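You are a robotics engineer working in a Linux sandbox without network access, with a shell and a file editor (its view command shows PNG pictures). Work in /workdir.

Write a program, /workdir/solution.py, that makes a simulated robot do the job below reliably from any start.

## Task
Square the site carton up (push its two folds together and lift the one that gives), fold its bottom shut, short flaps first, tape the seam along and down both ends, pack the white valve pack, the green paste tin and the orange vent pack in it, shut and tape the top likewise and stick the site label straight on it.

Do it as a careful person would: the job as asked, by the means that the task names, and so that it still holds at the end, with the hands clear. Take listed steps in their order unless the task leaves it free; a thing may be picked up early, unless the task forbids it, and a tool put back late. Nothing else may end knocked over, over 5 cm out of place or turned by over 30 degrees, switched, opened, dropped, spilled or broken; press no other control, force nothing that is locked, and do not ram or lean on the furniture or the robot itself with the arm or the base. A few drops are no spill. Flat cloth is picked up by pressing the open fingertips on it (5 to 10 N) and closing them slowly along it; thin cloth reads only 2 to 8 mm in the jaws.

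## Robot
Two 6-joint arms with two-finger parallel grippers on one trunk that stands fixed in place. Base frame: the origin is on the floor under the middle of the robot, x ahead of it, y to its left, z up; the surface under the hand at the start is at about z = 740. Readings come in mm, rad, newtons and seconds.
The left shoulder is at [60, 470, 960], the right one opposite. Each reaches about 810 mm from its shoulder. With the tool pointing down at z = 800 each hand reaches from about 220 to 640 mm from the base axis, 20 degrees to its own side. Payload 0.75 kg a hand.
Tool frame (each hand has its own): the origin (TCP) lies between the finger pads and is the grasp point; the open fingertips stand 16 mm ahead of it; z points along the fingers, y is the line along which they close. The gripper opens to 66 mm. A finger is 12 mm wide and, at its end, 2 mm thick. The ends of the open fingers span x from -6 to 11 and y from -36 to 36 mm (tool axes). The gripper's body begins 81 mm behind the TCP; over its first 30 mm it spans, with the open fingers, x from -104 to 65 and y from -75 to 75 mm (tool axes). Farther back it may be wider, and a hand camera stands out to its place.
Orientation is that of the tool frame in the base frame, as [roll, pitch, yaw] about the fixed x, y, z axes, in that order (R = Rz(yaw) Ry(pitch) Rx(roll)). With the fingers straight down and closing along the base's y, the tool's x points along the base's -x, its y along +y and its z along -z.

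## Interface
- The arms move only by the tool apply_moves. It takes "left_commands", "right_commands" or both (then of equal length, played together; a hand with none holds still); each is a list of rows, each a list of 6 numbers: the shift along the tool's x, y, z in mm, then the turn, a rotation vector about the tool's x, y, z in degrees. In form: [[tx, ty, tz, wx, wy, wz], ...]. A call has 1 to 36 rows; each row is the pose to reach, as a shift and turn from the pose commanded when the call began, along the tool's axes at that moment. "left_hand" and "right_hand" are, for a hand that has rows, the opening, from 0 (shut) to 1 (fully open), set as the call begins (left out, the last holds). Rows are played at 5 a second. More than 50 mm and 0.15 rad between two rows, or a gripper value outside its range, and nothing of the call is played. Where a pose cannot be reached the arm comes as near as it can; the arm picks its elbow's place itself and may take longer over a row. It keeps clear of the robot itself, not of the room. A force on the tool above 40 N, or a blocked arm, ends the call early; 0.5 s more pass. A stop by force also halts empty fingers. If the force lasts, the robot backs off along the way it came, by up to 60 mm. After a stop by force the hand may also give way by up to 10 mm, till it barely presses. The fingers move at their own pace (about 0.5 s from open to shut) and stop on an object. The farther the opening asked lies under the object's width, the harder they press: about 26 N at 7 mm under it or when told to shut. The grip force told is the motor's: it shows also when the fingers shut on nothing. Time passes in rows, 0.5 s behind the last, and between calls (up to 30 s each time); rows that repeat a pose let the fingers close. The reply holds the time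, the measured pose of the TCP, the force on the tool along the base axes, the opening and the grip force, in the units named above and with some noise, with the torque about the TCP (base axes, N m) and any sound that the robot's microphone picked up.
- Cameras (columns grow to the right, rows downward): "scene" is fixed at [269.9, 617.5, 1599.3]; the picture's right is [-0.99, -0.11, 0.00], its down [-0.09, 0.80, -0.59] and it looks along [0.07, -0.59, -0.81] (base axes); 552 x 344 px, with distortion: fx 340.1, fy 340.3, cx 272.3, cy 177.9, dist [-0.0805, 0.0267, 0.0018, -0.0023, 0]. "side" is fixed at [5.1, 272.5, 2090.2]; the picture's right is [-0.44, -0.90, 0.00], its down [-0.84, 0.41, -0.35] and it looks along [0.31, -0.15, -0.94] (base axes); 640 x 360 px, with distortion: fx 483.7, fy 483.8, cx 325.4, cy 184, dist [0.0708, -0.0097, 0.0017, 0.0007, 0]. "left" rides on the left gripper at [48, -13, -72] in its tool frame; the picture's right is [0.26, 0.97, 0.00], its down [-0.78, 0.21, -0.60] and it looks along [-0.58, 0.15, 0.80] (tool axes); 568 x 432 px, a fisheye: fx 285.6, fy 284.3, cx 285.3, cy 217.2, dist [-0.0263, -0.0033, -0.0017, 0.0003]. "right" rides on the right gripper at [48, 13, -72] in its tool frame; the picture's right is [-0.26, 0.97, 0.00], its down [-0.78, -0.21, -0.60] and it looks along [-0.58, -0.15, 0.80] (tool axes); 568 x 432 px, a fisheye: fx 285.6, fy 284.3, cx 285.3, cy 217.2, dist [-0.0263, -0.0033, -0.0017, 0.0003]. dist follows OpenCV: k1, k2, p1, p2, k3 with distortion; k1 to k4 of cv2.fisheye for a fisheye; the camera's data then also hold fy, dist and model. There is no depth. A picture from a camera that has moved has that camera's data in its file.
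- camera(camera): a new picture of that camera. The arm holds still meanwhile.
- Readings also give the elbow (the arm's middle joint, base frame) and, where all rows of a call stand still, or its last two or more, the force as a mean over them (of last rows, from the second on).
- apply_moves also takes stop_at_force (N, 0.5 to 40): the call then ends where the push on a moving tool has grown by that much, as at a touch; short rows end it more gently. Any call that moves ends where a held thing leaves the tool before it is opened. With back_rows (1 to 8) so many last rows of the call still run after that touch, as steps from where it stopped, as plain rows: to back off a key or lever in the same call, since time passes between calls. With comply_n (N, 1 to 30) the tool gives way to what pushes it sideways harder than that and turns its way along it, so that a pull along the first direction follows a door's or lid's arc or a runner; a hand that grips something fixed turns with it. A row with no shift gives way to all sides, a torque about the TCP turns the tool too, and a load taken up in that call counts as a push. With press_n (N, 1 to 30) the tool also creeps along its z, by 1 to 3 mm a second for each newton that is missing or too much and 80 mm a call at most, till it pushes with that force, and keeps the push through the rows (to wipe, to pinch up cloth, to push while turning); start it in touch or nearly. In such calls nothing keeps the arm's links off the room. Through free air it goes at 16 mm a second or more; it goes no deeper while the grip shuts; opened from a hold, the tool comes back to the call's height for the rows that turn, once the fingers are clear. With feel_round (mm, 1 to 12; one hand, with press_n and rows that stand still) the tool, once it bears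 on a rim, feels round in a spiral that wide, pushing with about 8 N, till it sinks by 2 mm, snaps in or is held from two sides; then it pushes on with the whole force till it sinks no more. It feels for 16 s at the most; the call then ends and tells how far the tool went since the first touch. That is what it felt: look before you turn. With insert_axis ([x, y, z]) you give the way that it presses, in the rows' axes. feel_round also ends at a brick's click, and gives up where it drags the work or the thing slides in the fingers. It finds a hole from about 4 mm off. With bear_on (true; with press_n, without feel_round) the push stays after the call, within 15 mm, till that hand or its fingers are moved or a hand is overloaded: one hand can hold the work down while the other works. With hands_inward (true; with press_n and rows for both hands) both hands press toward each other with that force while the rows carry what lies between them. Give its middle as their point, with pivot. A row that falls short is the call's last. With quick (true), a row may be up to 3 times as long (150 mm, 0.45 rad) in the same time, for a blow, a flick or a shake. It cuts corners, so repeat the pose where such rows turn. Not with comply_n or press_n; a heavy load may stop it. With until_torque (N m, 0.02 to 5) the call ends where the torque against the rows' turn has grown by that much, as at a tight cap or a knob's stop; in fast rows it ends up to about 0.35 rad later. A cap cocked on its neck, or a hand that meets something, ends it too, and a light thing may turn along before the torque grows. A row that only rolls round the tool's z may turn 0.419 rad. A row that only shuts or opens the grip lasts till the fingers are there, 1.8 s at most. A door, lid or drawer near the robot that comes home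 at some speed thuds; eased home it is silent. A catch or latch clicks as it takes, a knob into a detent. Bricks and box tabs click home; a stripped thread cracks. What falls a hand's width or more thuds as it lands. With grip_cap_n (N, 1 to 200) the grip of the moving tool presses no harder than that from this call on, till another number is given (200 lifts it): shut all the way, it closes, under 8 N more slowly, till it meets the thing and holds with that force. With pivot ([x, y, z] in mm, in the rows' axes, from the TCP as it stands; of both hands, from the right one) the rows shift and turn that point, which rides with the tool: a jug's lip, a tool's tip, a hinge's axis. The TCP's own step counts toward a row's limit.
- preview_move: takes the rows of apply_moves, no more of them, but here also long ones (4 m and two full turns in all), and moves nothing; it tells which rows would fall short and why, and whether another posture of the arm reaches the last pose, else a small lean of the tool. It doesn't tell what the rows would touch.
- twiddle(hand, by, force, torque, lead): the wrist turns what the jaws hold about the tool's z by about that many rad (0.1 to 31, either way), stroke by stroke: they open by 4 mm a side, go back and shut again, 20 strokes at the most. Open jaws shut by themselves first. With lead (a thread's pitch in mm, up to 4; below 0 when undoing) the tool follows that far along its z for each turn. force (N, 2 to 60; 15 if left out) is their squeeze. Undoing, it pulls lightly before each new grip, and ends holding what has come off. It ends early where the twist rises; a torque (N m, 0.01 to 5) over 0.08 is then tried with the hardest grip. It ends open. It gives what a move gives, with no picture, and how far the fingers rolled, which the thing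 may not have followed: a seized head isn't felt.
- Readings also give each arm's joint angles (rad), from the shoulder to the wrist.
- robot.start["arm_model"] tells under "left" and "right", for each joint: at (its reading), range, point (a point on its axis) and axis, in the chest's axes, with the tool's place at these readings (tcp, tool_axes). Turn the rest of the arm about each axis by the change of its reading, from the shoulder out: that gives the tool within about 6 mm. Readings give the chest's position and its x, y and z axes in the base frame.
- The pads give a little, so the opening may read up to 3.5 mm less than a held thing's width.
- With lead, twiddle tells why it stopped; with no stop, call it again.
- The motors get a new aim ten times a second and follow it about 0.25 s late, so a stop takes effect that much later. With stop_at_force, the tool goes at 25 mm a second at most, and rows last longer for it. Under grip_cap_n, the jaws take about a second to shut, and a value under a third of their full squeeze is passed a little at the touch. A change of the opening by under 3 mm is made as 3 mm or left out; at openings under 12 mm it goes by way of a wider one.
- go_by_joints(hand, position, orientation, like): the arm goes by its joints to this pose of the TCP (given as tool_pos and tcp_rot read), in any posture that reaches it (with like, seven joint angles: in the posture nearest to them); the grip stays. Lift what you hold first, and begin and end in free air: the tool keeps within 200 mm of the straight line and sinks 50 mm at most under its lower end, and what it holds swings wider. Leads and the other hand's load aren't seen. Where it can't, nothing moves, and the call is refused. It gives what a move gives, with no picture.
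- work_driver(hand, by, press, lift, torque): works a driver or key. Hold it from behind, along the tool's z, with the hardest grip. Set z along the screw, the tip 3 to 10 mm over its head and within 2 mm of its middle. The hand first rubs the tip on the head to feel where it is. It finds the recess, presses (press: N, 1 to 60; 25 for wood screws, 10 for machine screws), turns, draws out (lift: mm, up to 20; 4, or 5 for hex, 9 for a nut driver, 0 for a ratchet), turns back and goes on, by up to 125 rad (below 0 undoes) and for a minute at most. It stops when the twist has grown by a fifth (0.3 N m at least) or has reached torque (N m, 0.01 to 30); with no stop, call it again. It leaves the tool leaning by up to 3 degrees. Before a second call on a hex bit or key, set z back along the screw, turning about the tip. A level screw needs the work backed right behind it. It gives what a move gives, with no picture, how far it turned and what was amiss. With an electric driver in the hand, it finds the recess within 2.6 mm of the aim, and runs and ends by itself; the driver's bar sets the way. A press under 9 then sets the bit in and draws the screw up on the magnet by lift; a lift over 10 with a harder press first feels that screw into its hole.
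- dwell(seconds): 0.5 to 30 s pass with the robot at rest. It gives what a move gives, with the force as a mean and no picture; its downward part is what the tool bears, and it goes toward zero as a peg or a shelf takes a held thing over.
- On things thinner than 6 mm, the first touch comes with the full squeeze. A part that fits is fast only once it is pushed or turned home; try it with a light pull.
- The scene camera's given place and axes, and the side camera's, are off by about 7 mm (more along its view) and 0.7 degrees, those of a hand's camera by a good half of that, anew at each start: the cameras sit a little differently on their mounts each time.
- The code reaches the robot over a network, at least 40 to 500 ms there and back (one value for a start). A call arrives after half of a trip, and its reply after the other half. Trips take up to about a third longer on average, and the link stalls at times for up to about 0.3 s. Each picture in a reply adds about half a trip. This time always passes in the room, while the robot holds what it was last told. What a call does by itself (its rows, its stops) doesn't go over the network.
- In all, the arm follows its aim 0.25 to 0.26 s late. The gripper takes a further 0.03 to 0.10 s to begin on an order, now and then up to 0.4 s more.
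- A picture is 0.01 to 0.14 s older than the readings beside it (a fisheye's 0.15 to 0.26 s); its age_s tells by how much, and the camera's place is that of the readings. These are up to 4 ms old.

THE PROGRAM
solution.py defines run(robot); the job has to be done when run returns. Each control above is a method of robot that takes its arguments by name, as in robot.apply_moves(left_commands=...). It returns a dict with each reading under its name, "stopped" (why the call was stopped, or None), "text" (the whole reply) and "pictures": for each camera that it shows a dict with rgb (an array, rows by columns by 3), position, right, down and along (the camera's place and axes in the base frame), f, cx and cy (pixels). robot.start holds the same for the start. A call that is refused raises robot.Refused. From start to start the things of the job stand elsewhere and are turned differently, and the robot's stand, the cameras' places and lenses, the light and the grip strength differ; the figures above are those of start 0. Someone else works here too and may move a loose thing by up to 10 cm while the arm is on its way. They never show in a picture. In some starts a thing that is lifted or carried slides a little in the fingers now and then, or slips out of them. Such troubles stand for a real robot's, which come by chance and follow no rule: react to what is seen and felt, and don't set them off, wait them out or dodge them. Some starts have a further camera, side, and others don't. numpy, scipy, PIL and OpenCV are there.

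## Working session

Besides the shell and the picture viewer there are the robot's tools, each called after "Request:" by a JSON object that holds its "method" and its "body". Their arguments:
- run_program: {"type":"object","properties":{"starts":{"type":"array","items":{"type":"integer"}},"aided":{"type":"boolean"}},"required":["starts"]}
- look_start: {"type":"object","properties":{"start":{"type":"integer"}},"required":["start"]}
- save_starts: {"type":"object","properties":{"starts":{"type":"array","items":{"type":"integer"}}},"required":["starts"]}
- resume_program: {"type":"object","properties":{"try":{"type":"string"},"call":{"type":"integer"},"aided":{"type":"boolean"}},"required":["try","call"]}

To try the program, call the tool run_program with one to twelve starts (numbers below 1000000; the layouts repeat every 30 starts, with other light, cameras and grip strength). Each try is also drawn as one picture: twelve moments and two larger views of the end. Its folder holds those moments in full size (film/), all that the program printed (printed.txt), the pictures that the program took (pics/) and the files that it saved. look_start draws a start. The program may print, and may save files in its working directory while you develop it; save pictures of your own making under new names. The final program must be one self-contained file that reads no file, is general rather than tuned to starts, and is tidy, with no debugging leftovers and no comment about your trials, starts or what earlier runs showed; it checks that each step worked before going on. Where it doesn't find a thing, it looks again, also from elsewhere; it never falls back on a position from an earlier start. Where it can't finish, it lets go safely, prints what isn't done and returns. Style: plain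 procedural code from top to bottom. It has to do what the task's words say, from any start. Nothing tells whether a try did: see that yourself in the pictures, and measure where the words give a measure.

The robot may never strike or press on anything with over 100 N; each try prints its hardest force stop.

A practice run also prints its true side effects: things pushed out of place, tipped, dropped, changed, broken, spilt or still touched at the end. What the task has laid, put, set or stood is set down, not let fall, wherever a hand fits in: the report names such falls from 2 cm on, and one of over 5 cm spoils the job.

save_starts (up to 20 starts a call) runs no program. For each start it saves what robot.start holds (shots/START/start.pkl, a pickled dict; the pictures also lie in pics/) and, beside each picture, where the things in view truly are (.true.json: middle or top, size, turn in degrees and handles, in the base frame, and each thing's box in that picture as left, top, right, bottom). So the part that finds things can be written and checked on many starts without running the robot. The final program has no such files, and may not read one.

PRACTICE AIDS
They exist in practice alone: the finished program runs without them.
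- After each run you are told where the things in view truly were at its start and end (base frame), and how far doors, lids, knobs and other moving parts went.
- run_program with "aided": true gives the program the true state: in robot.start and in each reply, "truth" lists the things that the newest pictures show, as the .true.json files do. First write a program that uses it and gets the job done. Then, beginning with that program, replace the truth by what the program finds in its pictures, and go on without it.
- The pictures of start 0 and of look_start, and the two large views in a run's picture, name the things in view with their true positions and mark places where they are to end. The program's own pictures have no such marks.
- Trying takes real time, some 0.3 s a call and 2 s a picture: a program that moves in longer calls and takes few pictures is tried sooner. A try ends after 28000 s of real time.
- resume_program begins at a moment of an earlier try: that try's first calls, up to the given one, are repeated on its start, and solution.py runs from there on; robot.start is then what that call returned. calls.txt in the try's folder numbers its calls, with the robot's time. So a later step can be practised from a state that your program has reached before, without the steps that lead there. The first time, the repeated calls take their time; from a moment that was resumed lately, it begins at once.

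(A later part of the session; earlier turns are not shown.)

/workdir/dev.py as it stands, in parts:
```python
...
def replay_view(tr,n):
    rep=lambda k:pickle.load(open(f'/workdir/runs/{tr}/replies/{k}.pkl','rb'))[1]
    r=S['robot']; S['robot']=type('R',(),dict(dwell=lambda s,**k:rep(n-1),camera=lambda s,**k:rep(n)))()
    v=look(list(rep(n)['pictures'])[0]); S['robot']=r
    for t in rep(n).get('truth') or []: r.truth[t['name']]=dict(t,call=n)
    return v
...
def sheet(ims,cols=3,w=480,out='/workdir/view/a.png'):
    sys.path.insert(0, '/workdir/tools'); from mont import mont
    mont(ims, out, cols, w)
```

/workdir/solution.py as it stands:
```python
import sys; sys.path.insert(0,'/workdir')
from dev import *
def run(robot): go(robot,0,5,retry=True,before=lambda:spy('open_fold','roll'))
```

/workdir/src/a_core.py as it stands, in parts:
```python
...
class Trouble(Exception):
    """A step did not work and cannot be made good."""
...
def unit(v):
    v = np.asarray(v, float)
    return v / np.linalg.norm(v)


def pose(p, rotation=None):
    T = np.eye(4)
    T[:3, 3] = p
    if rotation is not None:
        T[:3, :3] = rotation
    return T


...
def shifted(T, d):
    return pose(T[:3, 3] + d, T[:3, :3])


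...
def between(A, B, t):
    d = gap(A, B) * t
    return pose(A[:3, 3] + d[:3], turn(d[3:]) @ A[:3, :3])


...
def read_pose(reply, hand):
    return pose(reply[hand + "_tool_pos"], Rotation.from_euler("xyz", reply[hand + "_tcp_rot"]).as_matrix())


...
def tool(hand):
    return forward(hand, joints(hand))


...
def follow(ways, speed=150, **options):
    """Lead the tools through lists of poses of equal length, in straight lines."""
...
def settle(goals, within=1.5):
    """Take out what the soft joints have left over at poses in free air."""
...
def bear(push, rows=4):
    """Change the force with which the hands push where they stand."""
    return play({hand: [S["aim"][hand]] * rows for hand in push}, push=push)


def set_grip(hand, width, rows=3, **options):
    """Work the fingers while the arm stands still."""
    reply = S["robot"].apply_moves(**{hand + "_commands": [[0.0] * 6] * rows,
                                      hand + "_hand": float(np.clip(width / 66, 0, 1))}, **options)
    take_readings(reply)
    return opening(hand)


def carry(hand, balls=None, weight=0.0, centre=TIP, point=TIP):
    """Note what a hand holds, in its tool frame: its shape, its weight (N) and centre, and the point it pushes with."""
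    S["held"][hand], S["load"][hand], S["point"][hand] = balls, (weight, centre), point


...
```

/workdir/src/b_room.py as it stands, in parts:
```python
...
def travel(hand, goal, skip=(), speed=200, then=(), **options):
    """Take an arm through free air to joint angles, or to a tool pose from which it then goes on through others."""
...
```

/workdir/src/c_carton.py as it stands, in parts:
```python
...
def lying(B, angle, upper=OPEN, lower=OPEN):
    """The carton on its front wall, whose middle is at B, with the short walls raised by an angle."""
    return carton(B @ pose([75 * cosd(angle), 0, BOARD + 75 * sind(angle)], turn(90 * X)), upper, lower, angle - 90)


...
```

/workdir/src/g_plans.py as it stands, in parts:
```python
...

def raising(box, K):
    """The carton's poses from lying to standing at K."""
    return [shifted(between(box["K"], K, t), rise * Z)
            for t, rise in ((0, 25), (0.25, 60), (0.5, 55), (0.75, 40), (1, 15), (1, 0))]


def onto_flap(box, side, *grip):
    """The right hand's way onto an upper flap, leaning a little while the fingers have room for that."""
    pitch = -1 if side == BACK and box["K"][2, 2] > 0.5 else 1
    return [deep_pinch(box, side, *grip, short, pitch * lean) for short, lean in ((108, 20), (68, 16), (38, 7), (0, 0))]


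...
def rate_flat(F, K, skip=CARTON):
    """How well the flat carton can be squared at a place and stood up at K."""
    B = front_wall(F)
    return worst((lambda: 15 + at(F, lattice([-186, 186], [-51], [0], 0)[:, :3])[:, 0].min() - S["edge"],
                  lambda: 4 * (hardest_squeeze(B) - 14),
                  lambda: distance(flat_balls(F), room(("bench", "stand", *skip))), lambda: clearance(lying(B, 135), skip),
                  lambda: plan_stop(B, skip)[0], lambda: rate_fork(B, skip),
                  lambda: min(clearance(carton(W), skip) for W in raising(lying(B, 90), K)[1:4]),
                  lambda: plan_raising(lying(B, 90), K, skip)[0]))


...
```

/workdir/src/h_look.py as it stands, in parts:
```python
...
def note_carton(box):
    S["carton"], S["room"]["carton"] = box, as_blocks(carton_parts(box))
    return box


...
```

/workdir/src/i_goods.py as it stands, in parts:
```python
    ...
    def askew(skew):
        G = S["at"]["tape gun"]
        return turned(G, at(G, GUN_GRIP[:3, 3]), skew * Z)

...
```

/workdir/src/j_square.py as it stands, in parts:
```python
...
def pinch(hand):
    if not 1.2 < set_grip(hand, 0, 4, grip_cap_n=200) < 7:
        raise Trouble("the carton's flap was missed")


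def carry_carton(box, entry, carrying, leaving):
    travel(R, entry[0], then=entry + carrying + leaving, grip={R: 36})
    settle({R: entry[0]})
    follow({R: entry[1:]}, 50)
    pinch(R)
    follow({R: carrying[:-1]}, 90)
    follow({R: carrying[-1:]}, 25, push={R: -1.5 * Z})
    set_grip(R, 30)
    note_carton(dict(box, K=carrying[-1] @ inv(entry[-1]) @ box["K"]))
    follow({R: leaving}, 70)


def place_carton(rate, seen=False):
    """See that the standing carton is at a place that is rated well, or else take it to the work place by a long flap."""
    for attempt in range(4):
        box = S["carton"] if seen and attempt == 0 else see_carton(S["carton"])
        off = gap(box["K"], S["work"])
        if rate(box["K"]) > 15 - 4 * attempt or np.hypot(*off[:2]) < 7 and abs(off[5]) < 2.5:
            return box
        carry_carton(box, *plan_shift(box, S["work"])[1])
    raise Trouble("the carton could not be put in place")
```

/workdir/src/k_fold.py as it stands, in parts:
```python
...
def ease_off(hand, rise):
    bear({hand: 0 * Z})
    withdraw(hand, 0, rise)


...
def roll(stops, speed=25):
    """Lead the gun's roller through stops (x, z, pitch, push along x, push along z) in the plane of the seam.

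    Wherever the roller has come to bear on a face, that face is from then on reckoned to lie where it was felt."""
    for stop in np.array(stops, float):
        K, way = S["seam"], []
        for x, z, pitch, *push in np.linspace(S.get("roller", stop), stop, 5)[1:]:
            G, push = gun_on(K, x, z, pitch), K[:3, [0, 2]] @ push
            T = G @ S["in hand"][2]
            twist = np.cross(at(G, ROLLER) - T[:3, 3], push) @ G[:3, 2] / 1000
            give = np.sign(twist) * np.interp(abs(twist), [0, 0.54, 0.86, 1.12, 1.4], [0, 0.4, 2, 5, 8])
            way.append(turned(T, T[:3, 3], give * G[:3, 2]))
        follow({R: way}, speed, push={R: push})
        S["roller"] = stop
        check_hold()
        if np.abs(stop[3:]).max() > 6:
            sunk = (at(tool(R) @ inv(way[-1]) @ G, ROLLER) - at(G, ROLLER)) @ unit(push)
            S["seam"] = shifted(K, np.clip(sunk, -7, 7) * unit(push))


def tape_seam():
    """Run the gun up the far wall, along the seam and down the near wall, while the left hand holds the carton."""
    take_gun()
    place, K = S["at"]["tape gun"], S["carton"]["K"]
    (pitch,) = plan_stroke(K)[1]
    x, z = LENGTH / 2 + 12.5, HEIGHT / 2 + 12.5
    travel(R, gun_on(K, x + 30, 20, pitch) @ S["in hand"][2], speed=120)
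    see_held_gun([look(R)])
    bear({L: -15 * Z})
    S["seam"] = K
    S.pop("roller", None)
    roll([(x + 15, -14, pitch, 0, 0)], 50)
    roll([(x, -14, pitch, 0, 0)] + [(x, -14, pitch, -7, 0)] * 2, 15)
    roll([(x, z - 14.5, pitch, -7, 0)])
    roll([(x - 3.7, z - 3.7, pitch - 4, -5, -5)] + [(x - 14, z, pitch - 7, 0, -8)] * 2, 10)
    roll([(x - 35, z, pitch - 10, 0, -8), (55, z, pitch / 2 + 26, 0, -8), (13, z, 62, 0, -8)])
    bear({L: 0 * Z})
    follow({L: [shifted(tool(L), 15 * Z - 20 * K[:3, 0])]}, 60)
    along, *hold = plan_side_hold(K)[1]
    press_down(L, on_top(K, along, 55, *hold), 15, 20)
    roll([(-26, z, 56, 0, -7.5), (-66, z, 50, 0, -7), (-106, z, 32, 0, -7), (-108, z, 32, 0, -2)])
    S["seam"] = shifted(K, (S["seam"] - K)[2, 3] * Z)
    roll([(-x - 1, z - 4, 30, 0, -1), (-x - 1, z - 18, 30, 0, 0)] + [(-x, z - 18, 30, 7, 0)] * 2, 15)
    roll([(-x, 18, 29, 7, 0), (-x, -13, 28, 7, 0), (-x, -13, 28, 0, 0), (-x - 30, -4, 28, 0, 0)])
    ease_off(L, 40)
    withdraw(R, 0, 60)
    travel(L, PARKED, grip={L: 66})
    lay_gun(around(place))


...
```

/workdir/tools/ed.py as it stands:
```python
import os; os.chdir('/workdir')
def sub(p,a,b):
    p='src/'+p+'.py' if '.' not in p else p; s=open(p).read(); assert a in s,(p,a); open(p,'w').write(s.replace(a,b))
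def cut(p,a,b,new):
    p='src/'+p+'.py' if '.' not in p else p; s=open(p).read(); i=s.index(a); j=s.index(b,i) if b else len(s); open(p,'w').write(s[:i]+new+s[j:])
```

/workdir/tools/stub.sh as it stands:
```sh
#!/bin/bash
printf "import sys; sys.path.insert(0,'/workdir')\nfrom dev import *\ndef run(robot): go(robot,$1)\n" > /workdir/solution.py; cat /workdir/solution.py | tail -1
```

```bash
cd /workdir; for s in 0 7; do grep -E "roll:|held gun|== 5" runs/069_start$s/log.txt | awk '/== 5/{f=1} f' | head -$((s==0?15:24)) | sed -E 's/roll:[0-9]+ R //; s/up\[[^]]*\] sh-?[0-9]+//; s/ +/ /g; s/\[ /[/g; s/\. / /g; s/\.\]/]/g; s/lag\[[^]]*\]//; s/-0([] ])/0\1/g' | cut -c1-150; done; grep "fold_front_flap share" runs/069_start{0,5,7}/log.txt | cut -c1-100
```

```text
 297 == 5 tape the bottom t=585
 316 held gun True off grip [-1.3 0 0.1 -0.2 -4.6 -0.1] roller err [1.5 6.1 2.8]
 319  F[16 4 -2] w21.7 K[2 1 0][0 0 0] roller[137.1 -0.8 -17 ] pitch 93 yaw 0 seam[0 0]
 321  F[13 4 -2] w21.7 K[2 1 0][0 0 0] roller[124.6 1.8 -18.5] pitch 93 yaw 1 seam[0 0]
 323  F[-4 -5 -6] w23.2 K[1 1 1][0 0 0] roller[124.6 3.6 -13.3] pitch 92 yaw 1 seam[0 0]
 325  F[-6 -5 -7] w23.2 K[1 1 1][0 0 0] roller[126.9 2.6 -14.2] pitch 92 yaw 1 seam[7 0]
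 327  F[-8 -5 -7] w23.1 K[1 1 0][0 0 0] roller[120.1 4.4 56.6] pitch 94 yaw 1 seam[9.2 0 ]
 329  F[16 4 1] w23.0 K[1 1 0][0 0 0] roller[125.1 3.9 47.6] pitch 86 yaw 0 seam[5.9 0 ]
 331  F[14 5 0] w21.9 K[1 1 0][0 0 0] roller[124.3 -6 48.8] pitch 85 yaw -1 seam[5.9 0 ]
 333  F[16 5 0] w21.8 K[1 1 0][0 0 0] roller[124.8 -6.4 41.6] pitch 84 yaw -1 seam[5.9 -7 ]
 335  F[15 3 0] w21.9 K[1 1 0][0 0 0] roller[124.3 -12.9 35.9] pitch 79 yaw -1 seam[5.9 -14 ]
 337  F[15 3 -1] w23.0 K[-2 0 2][0 -1 0] roller[124.5 -16.4 34 ] pitch 64 yaw -2 seam[5.9 -21 ]
 339  F[6 5 6] w27.6 K[-9 -2 0][0 0 0] roller[83.6 -23.9 67.5] pitch 48 yaw -5 seam[5.9 -28 ]
 349  F[2 0 5] w26.8 K[-7 0 0][0 0 0] roller[34.3 -31.6 68.4] pitch 44 yaw -6 seam[5.9 -22.7]
 351  F[1 -7 -1] w26.8 K[-7 1 0][0 0 0] roller[-12.6 -35 68.5] pitch 39 yaw -7 seam[5.9 -23.4]
 287 == 5 tape the bottom t=596
 305 held gun True off grip [-0.4 -0.1 -0.4 0.1 -5.7 -0.2] roller err [0.3 -0.2 -0.1]
 308  F[15 4 -2] w21.8 K[1 1 0][0 0 0] roller[140.8 -2.7 -19.8] pitch 92 yaw 0 seam[0 0]
 310  F[14 4 -3] w21.8 K[2 1 0][0 0 0] roller[123.8 -1.4 -20.3] pitch 93 yaw 0 seam[0 0]
 312  F[-4 -6 -6] w24.1 K[1 1 0][0 0 0] roller[126.1 -5.2 -16 ] pitch 90 yaw 0 seam[0 0]
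 314  F[-6 -5 -6] w24.1 K[1 1 0][0 0 0] roller[127.3 -11.4 -16.4] pitch 91 yaw -1 seam[2 0]
 316  F[-8 -7 -10] w24.1 K[0 2 0][0 0 0] roller[126.7 -7.4 48.3] pitch 91 yaw 0 seam[1.9 0 ]
 318  F[16 4 1] w23.7 K[0 2 0][0 0 0] roller[127 -6.7 45.9] pitch 85 yaw -1 seam[1.4 0 ]
 320  F[13 6 0] w22.1 K[0 2 0][0 0 0] roller[125 -12.1 46.1] pitch 83 yaw -2 seam[1.4 0 ]
 322  F[14 4 0] w22.0 K[0 2 0][0 0 0] roller[125 -12.9 39.2] pitch 84 yaw -2 seam[1.4 -7 ]
 324  F[15 3 -2] w22.1 K[0 2 0][0 0 0] roller[124 -17 34.7] pitch 78 yaw -2 seam[1.4 -14 ]
 326  F[17 3 -1] w23.1 K[-2 -1 2][0 -1 0] roller[124.2 -20.9 32.5] pitch 64 yaw -3 seam[1.4 -21 ]
 328  F[5 3 5] w27.9 K[-8 -3 0][0 0 -1] roller[82.2 -28 67 ] pitch 48 yaw -4 seam[1.4 -28 ]
 338  F[3 -4 3] w24.7 K[-3 49 32][-11 26 -11] roller[64.3 -79.9 15.8] pitch 25 yaw 13 seam[1.4 -21.3]
 340  F[0 -6 -6] w22.5 K[-3 49 32][-11 26 -11] roller[-31.8 -56 -50.5] pitch 37 yaw 21 seam[1.4 -20.4]
 342  F[1 -9 -5] w22.5 K[-3 49 32][-11 26 -11] roller[-67.3 -54.6 -83.4] pitch 23 yaw 19 seam[1.4 -27.4]
 344  F[1 -8 -4] w22.5 K[-3 49 32][-11 26 -11] roller[-58 -53.4 -66.6] pitch 18 yaw 18 seam[1.4 -34.4]
 346  F[2 -9 -4] w22.5 K[-3 49 32][-11 26 -11] roller[-77 -53.5 -76.6] pitch 17 yaw 18 seam[0 -34.4]
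 348  F[-1 1 -2] w22.5 K[-3 49 32][-11 26 -11] roller[-72 -48.9 -86.5] pitch 16 yaw 18 seam[0 -34.4]
 350  F[1 -3 -2] w22.5 K[-3 49 32][-11 26 -11] roller[-43.3 -51 -67.1] pitch 13 yaw 14 seam[0 -34.4]
 352  F[-2 11 -7] w22.5 K[-3 49 32][-11 26 -11] roller[-37.2 -49.1 -65.7] pitch 13 yaw 14 seam[7 -34.4]
 354  F[0 0 0] w22.5 K[-3 49 32][-11 26 -11] roller[-23.9 -38.3 -89.4] pitch 13 yaw 14 seam[14 -34.4]
 356  F[1 -5 -2] w22.5 K[-3 49 32][-11 26 -11] roller[-9.6 -21.5 -116.7] pitch 12 yaw 14 seam[21 -34.4]
 358  F[0 6 -9] w22.5 K[-3 49 32][-11 26 -11] roller[-28.5 -19.1 -133.4] pitch 14 yaw 17 seam[28 -34.4]
runs/069_start0/log.txt: 286 fold_front_flap share 0.95 K [ 405. -131.  866.] -31 err [ 1.5 -0.6  0.
runs/069_start0/log.txt: 297 fold_front_flap share 0.86 K [ 404. -133.  866.] -31 err [1.2 0.7 0.5] 
runs/069_start5/log.txt: 311 fold_front_flap share 0.94 K [423. -75. 866.] -28 err [ 1.4 -0.6  0.3] 
runs/069_start5/log.txt: 322 fold_front_flap share 0.97 K [422. -78. 866.] -29 err [1.  0.7 0.1] [0.
runs/069_start7/log.txt: 276 fold_front_flap share 0.96 K [ 405. -128.  866.] -31 err [-0.7  0.1  0.
runs/069_start7/log.txt: 287 fold_front_flap share 0.93 K [ 402. -129.  866.] -31 err [0.5 0.2 0.5] 
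```

```bash
cd /workdir; python3 - <<'EOF'
import sys; sys.path.insert(0,'/workdir/tools')
from ed import *
cut('k_fold','        if np.abs(stop[3:]).max() > 6:','def tape_seam','''        if not push.any():
            settle({R: way[-1]}, 3)
        elif np.linalg.norm(push) > 6:
            off = at(tool(R) @ inv(way[-1]) @ G, ROLLER) - at(G, ROLLER)
            if off @ unit(push) > 16:
                raise Trouble("the gun's roller has missed the carton")
            felt = K[:3, 3] + (off @ unit(push)) * unit(push) - 0.5 * (off @ K[:3, 1]) * K[:3, 1]
            S["seam"] = S["carton"]["K"] @ pose(np.clip(at(inv(S["carton"]["K"]), felt), -8, 8))


''')
cut('k_fold','    roll([(x + 15, -14','    bear({L: 0 * Z})','''    roll([(x + 15, -12, pitch, 0, 0)], 50)
    roll([(x + 3, -12, pitch, 0, 0)] + [(x, -12, pitch, -7, 0)] * 2, 15)
    roll([(x, 18, pitch, -7, 0), (x, z - 19, pitch, -7, 0)])
    S["seam"] = K
    roll([(x + 2, z - 17, pitch, -0.1, 0), (x + 2, z + 5, pitch - 4, -0.1, 0), (x - 20, z + 5, pitch - 7, 0, 0)])
    roll([(x - 21, z, pitch - 7, 0, -8)] * 2, 15)
    roll([(x - 42, z, pitch - 10, 0, -8), (50, z, pitch / 2 + 26, 0, -8), (13, z, 62, 0, -8)])
''')
cut('k_fold','    roll([(-26, z, 56','    ease_off(L, 40)','''    roll([(-26, z, 56, 0, -7.5), (-66, z, 50, 0, -7), (-106, z, 32, 0, -7)])
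    S["seam"] = shifted(K, (S["seam"] - K)[2, 3] * Z)
    roll([(-108, z + 2, 32, 0, -0.1), (-x - 4, z + 2, 30, 0, -0.1), (-x - 4, z - 20, 30, 0, 0)])
    roll([(-x, z - 21, 30, 7, 0)] * 2, 15)
    roll([(-x, 18, 29, 7, 0), (-x, -13, 28, 7, 0), (-x, -13, 28, 0.1, 0), (-x - 30, -4, 28, 0, 0)])
''')
EOF
grep CHECKP runs/069_start{0,5,7,8}/log.txt | awk '{printf "%s:%s ",$4,$6}'; echo; sed -n '172,178p;206,212p' runs/069_start5/trace.txt | sed -E 's/ +/ /g'; awk '$1>=160 && $1<=240' runs/069_start5/log.txt | grep share | sed -E 's/ +/ /g; s/\[ /[/g; s/err.*upper/upper/' ; awk '$1>=223 && $1<=330' runs/069_start8/log.txt | grep share | sed -E 's/ +/ /g; s/\[ /[/g; s/err.*upper/upper/'; tools/stub.sh "3,3,before=lambda:spy('carry_carton')"
```

```text
s0_1:45 s0_2:127 s0_3:205 s0_4:220 s0_5:297 s5_1:45 s5_2:111 s5_3:170 s5_4:242 s5_5:322 s7_1:45 s7_2:112 s7_3:190 s7_4:208 s7_5:287 s8_1:45 s8_2:129 s8_3:207 s8_4:223 
172 apply_ travel:152 R7 [ 237. -291. 1253.] F[ 0. -0. -4.] w36.0 
173 apply_ travel:152 R14 [265. -63. 903.] F[ -1. -10. 2.] w36.0 
174 apply_ carry_carton:163 R1 [264. -64. 902.] F[0. 1. 2.] w36.0 
175 apply_ carry_carton:164 R15 [ 364. -115. 896.] F[ 0. -1. 2.] w36.0 
176 apply_ pinch:157 R4 [ 364. -115. 896.] F[-1. 2. 2.] w2.7 
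177 apply_ carry_carton:166 R33 [400. -60. 964.] F[-10. -1. 14.] w7.8 
178 apply_ carry_carton:167 R12 [412. -71. 946.] F[0. 1. 2.] w4.5 
206 apply_ travel:152 R6 [ 194. -274. 905.] F[-1. 2. 4.] w35.7 
207 apply_ carry_carton:164 R16 [ 254. -245. 903.] F[-1. -2. 4.] w35.7 
208 apply_ pinch:157 R4 [ 255. -245. 903.] F[-2. -4. 6.] w2.4 
209 apply_ carry_carton:166 R20 [ 349. -173. 986.] F[-3. -4. -1.] w2.4 
210 apply_ carry_carton:166 R20 [ 395. -106. 965.] F[2. 2. 1.] w0.0 
211 apply_ carry_carton:166 L6 [ 347. 533. 1107.] F[ 4. -0. 0.] w65.7 R6 [412. -76. 948.] F[ -7. -10. -2.] w0.0 
212 apply_ carry_carton:167 R8 [410. -77. 921.] F[0. 3. 3.] w0.0 
 170 square_up share 0.92 K [417. -146. 818.] -97 upper [-1. 1. 0. -1.] true [-0. 0. 0. 0.] shear -7/-8
 203 stand_up share 0.93 K [356. -228. 820.] -56 upper [-11. -13. 1. -1.] true [-0. -13. -1. 1.] shear 0/0
 220 stand_up share 0.81 K [499. -92. 821.] -53 upper [-1. -13. -0. -7.] true [0. -13. -1. 1.] shear 1/1
 223 stand_up share 0.88 K [457. -185. 867.] -36 upper [1. 5. -0. -3.] true [-0. 1. -0. 0.] shear -3/-4
 241 fold_short share 0.88 K [452. -175. 866.] -32 upper [1. 1. 70. -3.] true [-0. 1. 71. -1.] shear -2/-3
 260 fold_short share 0.88 K [458. -181. 866.] -35 upper [70. -0. 70. -4.] true [70. -0. 71. -1.] shear -2/-3
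 281 fold_back_flap share 0.81 K [466. -179. 867.] -34 upper [88. 63. 87. -3.] true [88. 63. 88. -1.] shear 0/-1
 318 shut_end share 0.87 K [466. -85. 866.] -19 upper [87. 28. 78. 1.] true [88. 28. 80. 1.] shear -2/-2
def run(robot): go(robot,3,3,before=lambda:spy('carry_carton'))
```

```bash
cd /workdir; python3 - <<'EOF'
import sys; sys.path.insert(0,'/workdir/tools')
from ed import *
cut('g_plans','def raising(box, K):','def onto_flap','''def raising(box, K):
    """The carton's poses from lying to standing at K. It lands backward, which rights it if it hangs askew."""
    return [shifted(between(box["K"], K, t), rise * Z - ahead * K[:3, 1]) for t, rise, ahead in
            ((0, 25, 0), (0.25, 60, 15), (0.5, 65, 40), (0.75, 70, 65), (1, 65, 85), (1, 28, 50), (1, 8, 17), (1, 0, 0))]


''')
sub('g_plans','raising(lying(B, 90), K)[1:4]','raising(lying(B, 90), K)[1:6]')
sub('g_plans','(38, 7), (0, 0))','(38, 7), (-2, 0))')
cut('j_square','def carry_carton(','def place_carton','''def carry_carton(box, entry, carrying, leaving):
    travel(R, entry[0], then=entry + carrying + leaving, grip={R: 36})
    settle({R: entry[0]})
    follow({R: entry[1:]}, 50)
    pinch(R)
    carry(R, np.zeros((0, 4)))
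    follow({R: carrying[:-2]}, 90)
    follow({R: carrying[-2:]}, 35, push={R: -1 * Z})
    set_grip(R, 30)
    carry(R)
    note_carton(dict(box, K=carrying[-1] @ inv(entry[-1]) @ box["K"]))
    follow({R: leaving}, 70)


''')
EOF
tools/stub.sh "4,4,before=lambda:spy('fold_front_flap'),replay=('069_start8',281)"
```

```text
def run(robot): go(robot,4,4,before=lambda:spy('fold_front_flap'),replay=('069_start8',281))
```

Request:
{"method": "resume_program", "body": {"try": "069_start8", "call": 281, "aided": true}}

```text
start 8: the program ran to its end; ended at 621 s after 27 calls; force stops 0; side effects: site carton right bottom is still touched; picture: runs/070_start8/film.png
truly, at the start (base frame, mm): white valve pack middle [437.0, 188.0, 759.0], turned 77.0 degrees; site carton inside top [492.0, -154.0, 818.0], turned -95.0 degrees; green paste tin middle [501.0, 67.0, 758.0], turned -51.0 degrees; orange vent pack middle [617.0, 264.0, 756.0], turned -139.0 degrees; site label middle [630.0, 100.0, 815.0], turned -90.0 degrees; site carton front bottom flap middle [448.0, -150.0, 742.0], turned to 0.0 degrees (shut 90.0, open 0.0); site carton left bottom flap middle [455.0, -115.0, 748.0], turned to 0.0 degrees (shut 90.0, open 0.0); site carton back bottom flap middle [436.0, -299.0, 751.0], turned to 0.0 degrees (shut 90.0, open 0.0); site carton left wall middle [540.0, -122.0, 748.0], turned to 2.0 degrees (shut 90.0, open 0.0); site carton back wall middle [525.0, -307.0, 751.0], turned to 178.0 degrees (shut 90.0, open 0.0); site carton left top flap middle [624.0, -129.0, 748.0], turned to 0.0 degrees (shut 90.0, open 0.0); site carton front top flap middle [625.0, -165.0, 742.0], turned to 0.0 degrees (shut 90.0, open 0.0); site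 carton back top flap middle [613.0, -314.0, 751.0], turned to 0.0 degrees (shut 90.0, open 0.0); label feeder middle [656.0, 100.0, 777.0], turned -90.0 degrees; blue tape gun middle [519.0, -531.0, 769.0], turned 10.0 degrees
truly, at the end (base frame, mm): site carton middle [440.0, -156.0, 866.0], turned -19.0 degrees; white valve pack middle [436.0, 185.0, 759.0], turned 2.0 degrees; site carton inside top [465.0, -84.0, 911.0], turned -19.0 degrees; green paste tin middle [516.0, 265.0, 758.0], turned -73.0 degrees; orange vent pack middle [617.0, 264.0, 756.0], turned -139.0 degrees; site label middle [630.0, 100.0, 815.0], turned -90.0 degrees; site carton front bottom flap middle [440.0, -155.0, 955.0], turned to 1.3 degrees (shut 90.0, open 0.0); site carton right bottom flap middle [538.0, -108.0, 911.0], turned to 93.6 degrees (shut 90.0, open 0.0); site carton right wall middle [573.0, -122.0, 866.0], turned to 87.9 degrees (shut 90.0, open 0.0); site carton left bottom flap middle [398.0, -61.0, 920.0], turned to 80.3 degrees (shut 90.0, open 0.0); site carton back bottom flap middle [490.0, -30.0, 951.0], turned to 27.8 degrees (shut 90.0, open 0.0); site carton front top flap middle [440.0, -156.0, 778.0], turned to 0.5 degrees (shut 90.0, open 0.0); site carton back wall middle [496.0, -13.0, 866.0], turned to 92.1 degrees (shut 90.0, open 0.0); site carton right top flap middle [573.0, -122.0, 782.0], turned to 0.0 degrees (shut 90.0, open 0.0); site carton left wall middle [362.0, -47.0, 866.0], turned to 87.9 degrees (shut 90.0, open 0.0); site carton back top flap middle [496.0, -14.0, 778.0], turned to 1.3 degrees (shut 90.0, open 0.0)
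truly, parts that move: site carton front bottom flap turns from 90 (shut) to 0 (open) degrees: 0 at the start, -2.1 to 12 on the way, 1.3 at the end; site carton left bottom flap turns from 90 (shut) to 0 (open) degrees: 0 at the start, -0.6 to 132.3 on the way, 80.3 at the end; site carton back bottom flap turns from 90 (shut) to 0 (open) degrees: 0 at the start, -0.2 to 65.1 on the way, 27.8 at the end; site carton left wall turns from 90 (shut) to 0 (open) degrees: 2 at the start, 2 to 135 on the way, 87.9 at the end; site carton back wall turns from 90 (shut) to 0 (open) degrees: 178 at the start, 45 to 178 on the way, 92.1 at the end; site carton left top flap turns from 90 (shut) to 0 (open) degrees: 0 at the start, 0 to 0.1 on the way, 0 at the end; site carton front top flap turns from 90 (shut) to 0 (open) degrees: 0 at the start, -1.6 to 2.2 on the way, 0.5 at the end; site carton back top flap turns from 90 (shut) to 0 (open) degrees: 0 at the start, 0 to 3.2 on the way, 1.3 at the end
```

```bash
cd /workdir; cat > tools/sq.sh <<'EOF'
#!/bin/bash
sed -E 's/ +/ /g; s/\[ /[/g; s/\. / /g; s/\.\]/]/g; s/-0([] ])/0\1/g; s/np.float64//g' | cut -c1-${W:-170}
EOF
chmod +x tools/sq.sh; awk '$1>=281' runs/070_start8/log.txt | sed 's/fold_front_flap//' | tools/sq.sh
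```

```text
 281 fold_back_flap share 0.81 K [466 -179 867] -34 err [2.7 0 -0.2] [-0.1 -0.1 -0.6] upper [88 63 87 -3] true [88 63 88 -1] shear 0/-1
 284 :70 R lag[0 0 0] F[2 1 3] w66.0 K[3 0 0][0 0 -1] up[88 64 88 -1] sh-1
 286 :71 R lag[6.1 -15.3 6.1] F[-12 -13 4] w66.0 K[28 22 0][0 0 7] up[89 65 87 12] sh-2
 290 :74 R lag[-0.5 0.8 -0.8] F[2 1 3] w66.0 K[-1 45 -6][6 6 21] up[nan 89 86 2] sh-2
 292 :75 R lag[-2.4 -0.4 -6.7] F[-7 -5 0] w66.0 K[-1 45 -6][6 6 21] up[nan 93 86 2] sh-2
 307 FAILED Trouble('the carton does not look as it should') see_carton:118 < :76 < shut_end:120 < <lambda>:18 < go:141
```

```bash
cd /workdir; cat > /tmp/t7.py <<'EOF'
import sys; sys.path.insert(0,'/workdir')
from dev import *
for tr in ('070_start8','069_start0','069_start5','069_start7','068_start3','068_start1'):
    ls=[l.split() for l in open(f'runs/{tr}/trace.txt') if ' fold_front_flap:' in l and 'apply' in l]; a,b=int(ls[0][0]),int(ls[1][0])
    rep=lambda k:pickle.load(open(f'runs/{tr}/replies/{k}.pkl','rb'))[1]
    f=max((int(x.split('fit')[1][:-4]) for x in glob.glob(f'runs/{tr}/fit*.pkl') if int(x.split('fit')[1][:-4])<a)); K=pickle.load(open(f'runs/{tr}/fit{f}.pkl','rb'))[0]['K']
    A,B=read_pose(rep(a),L),read_pose(rep(b),L); print(tr,gap(inv(K)@A,inv(K)@B),gap(K,B@inv(A)@K)[:3],'R',gap(inv(K)@read_pose(rep(a),R),inv(K)@read_pose(rep(b),R))[:3])
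EOF
python3 /tmp/t7.py | tools/sq.sh
```

```text
070_start8 [5.9 20.3 -1.5 0.3 0.2 2.3] [20.4 15.1 -2 ] R [11.4 60.8 -26.5]
069_start0 [4.9 11.9 -1.3 0.3 0.2 1.4] [12.8 8.5 -1.8] R [5.9 69.2 -24.2]
069_start5 [5.9 12.5 -1 0.1 0.2 1.7] [13 9.9 -1.3] R [7.5 68.2 -22.4]
069_start7 [5.5 13.5 -1.2 0.3 0.2 1.7] [14.4 10.2 -1.6] R [5 67.5 -24.5]
068_start3 [7.2 11 -0.9 0.4 0.1 1.6] [12.9 9.6 -1.1] R [6.8 67.7 -21.4]
068_start1 [2.7 6.9 -0.8 0.2 0.2 0.9] [7.3 5.2 -1.1] R [5.6 73.5 -23.9]
```

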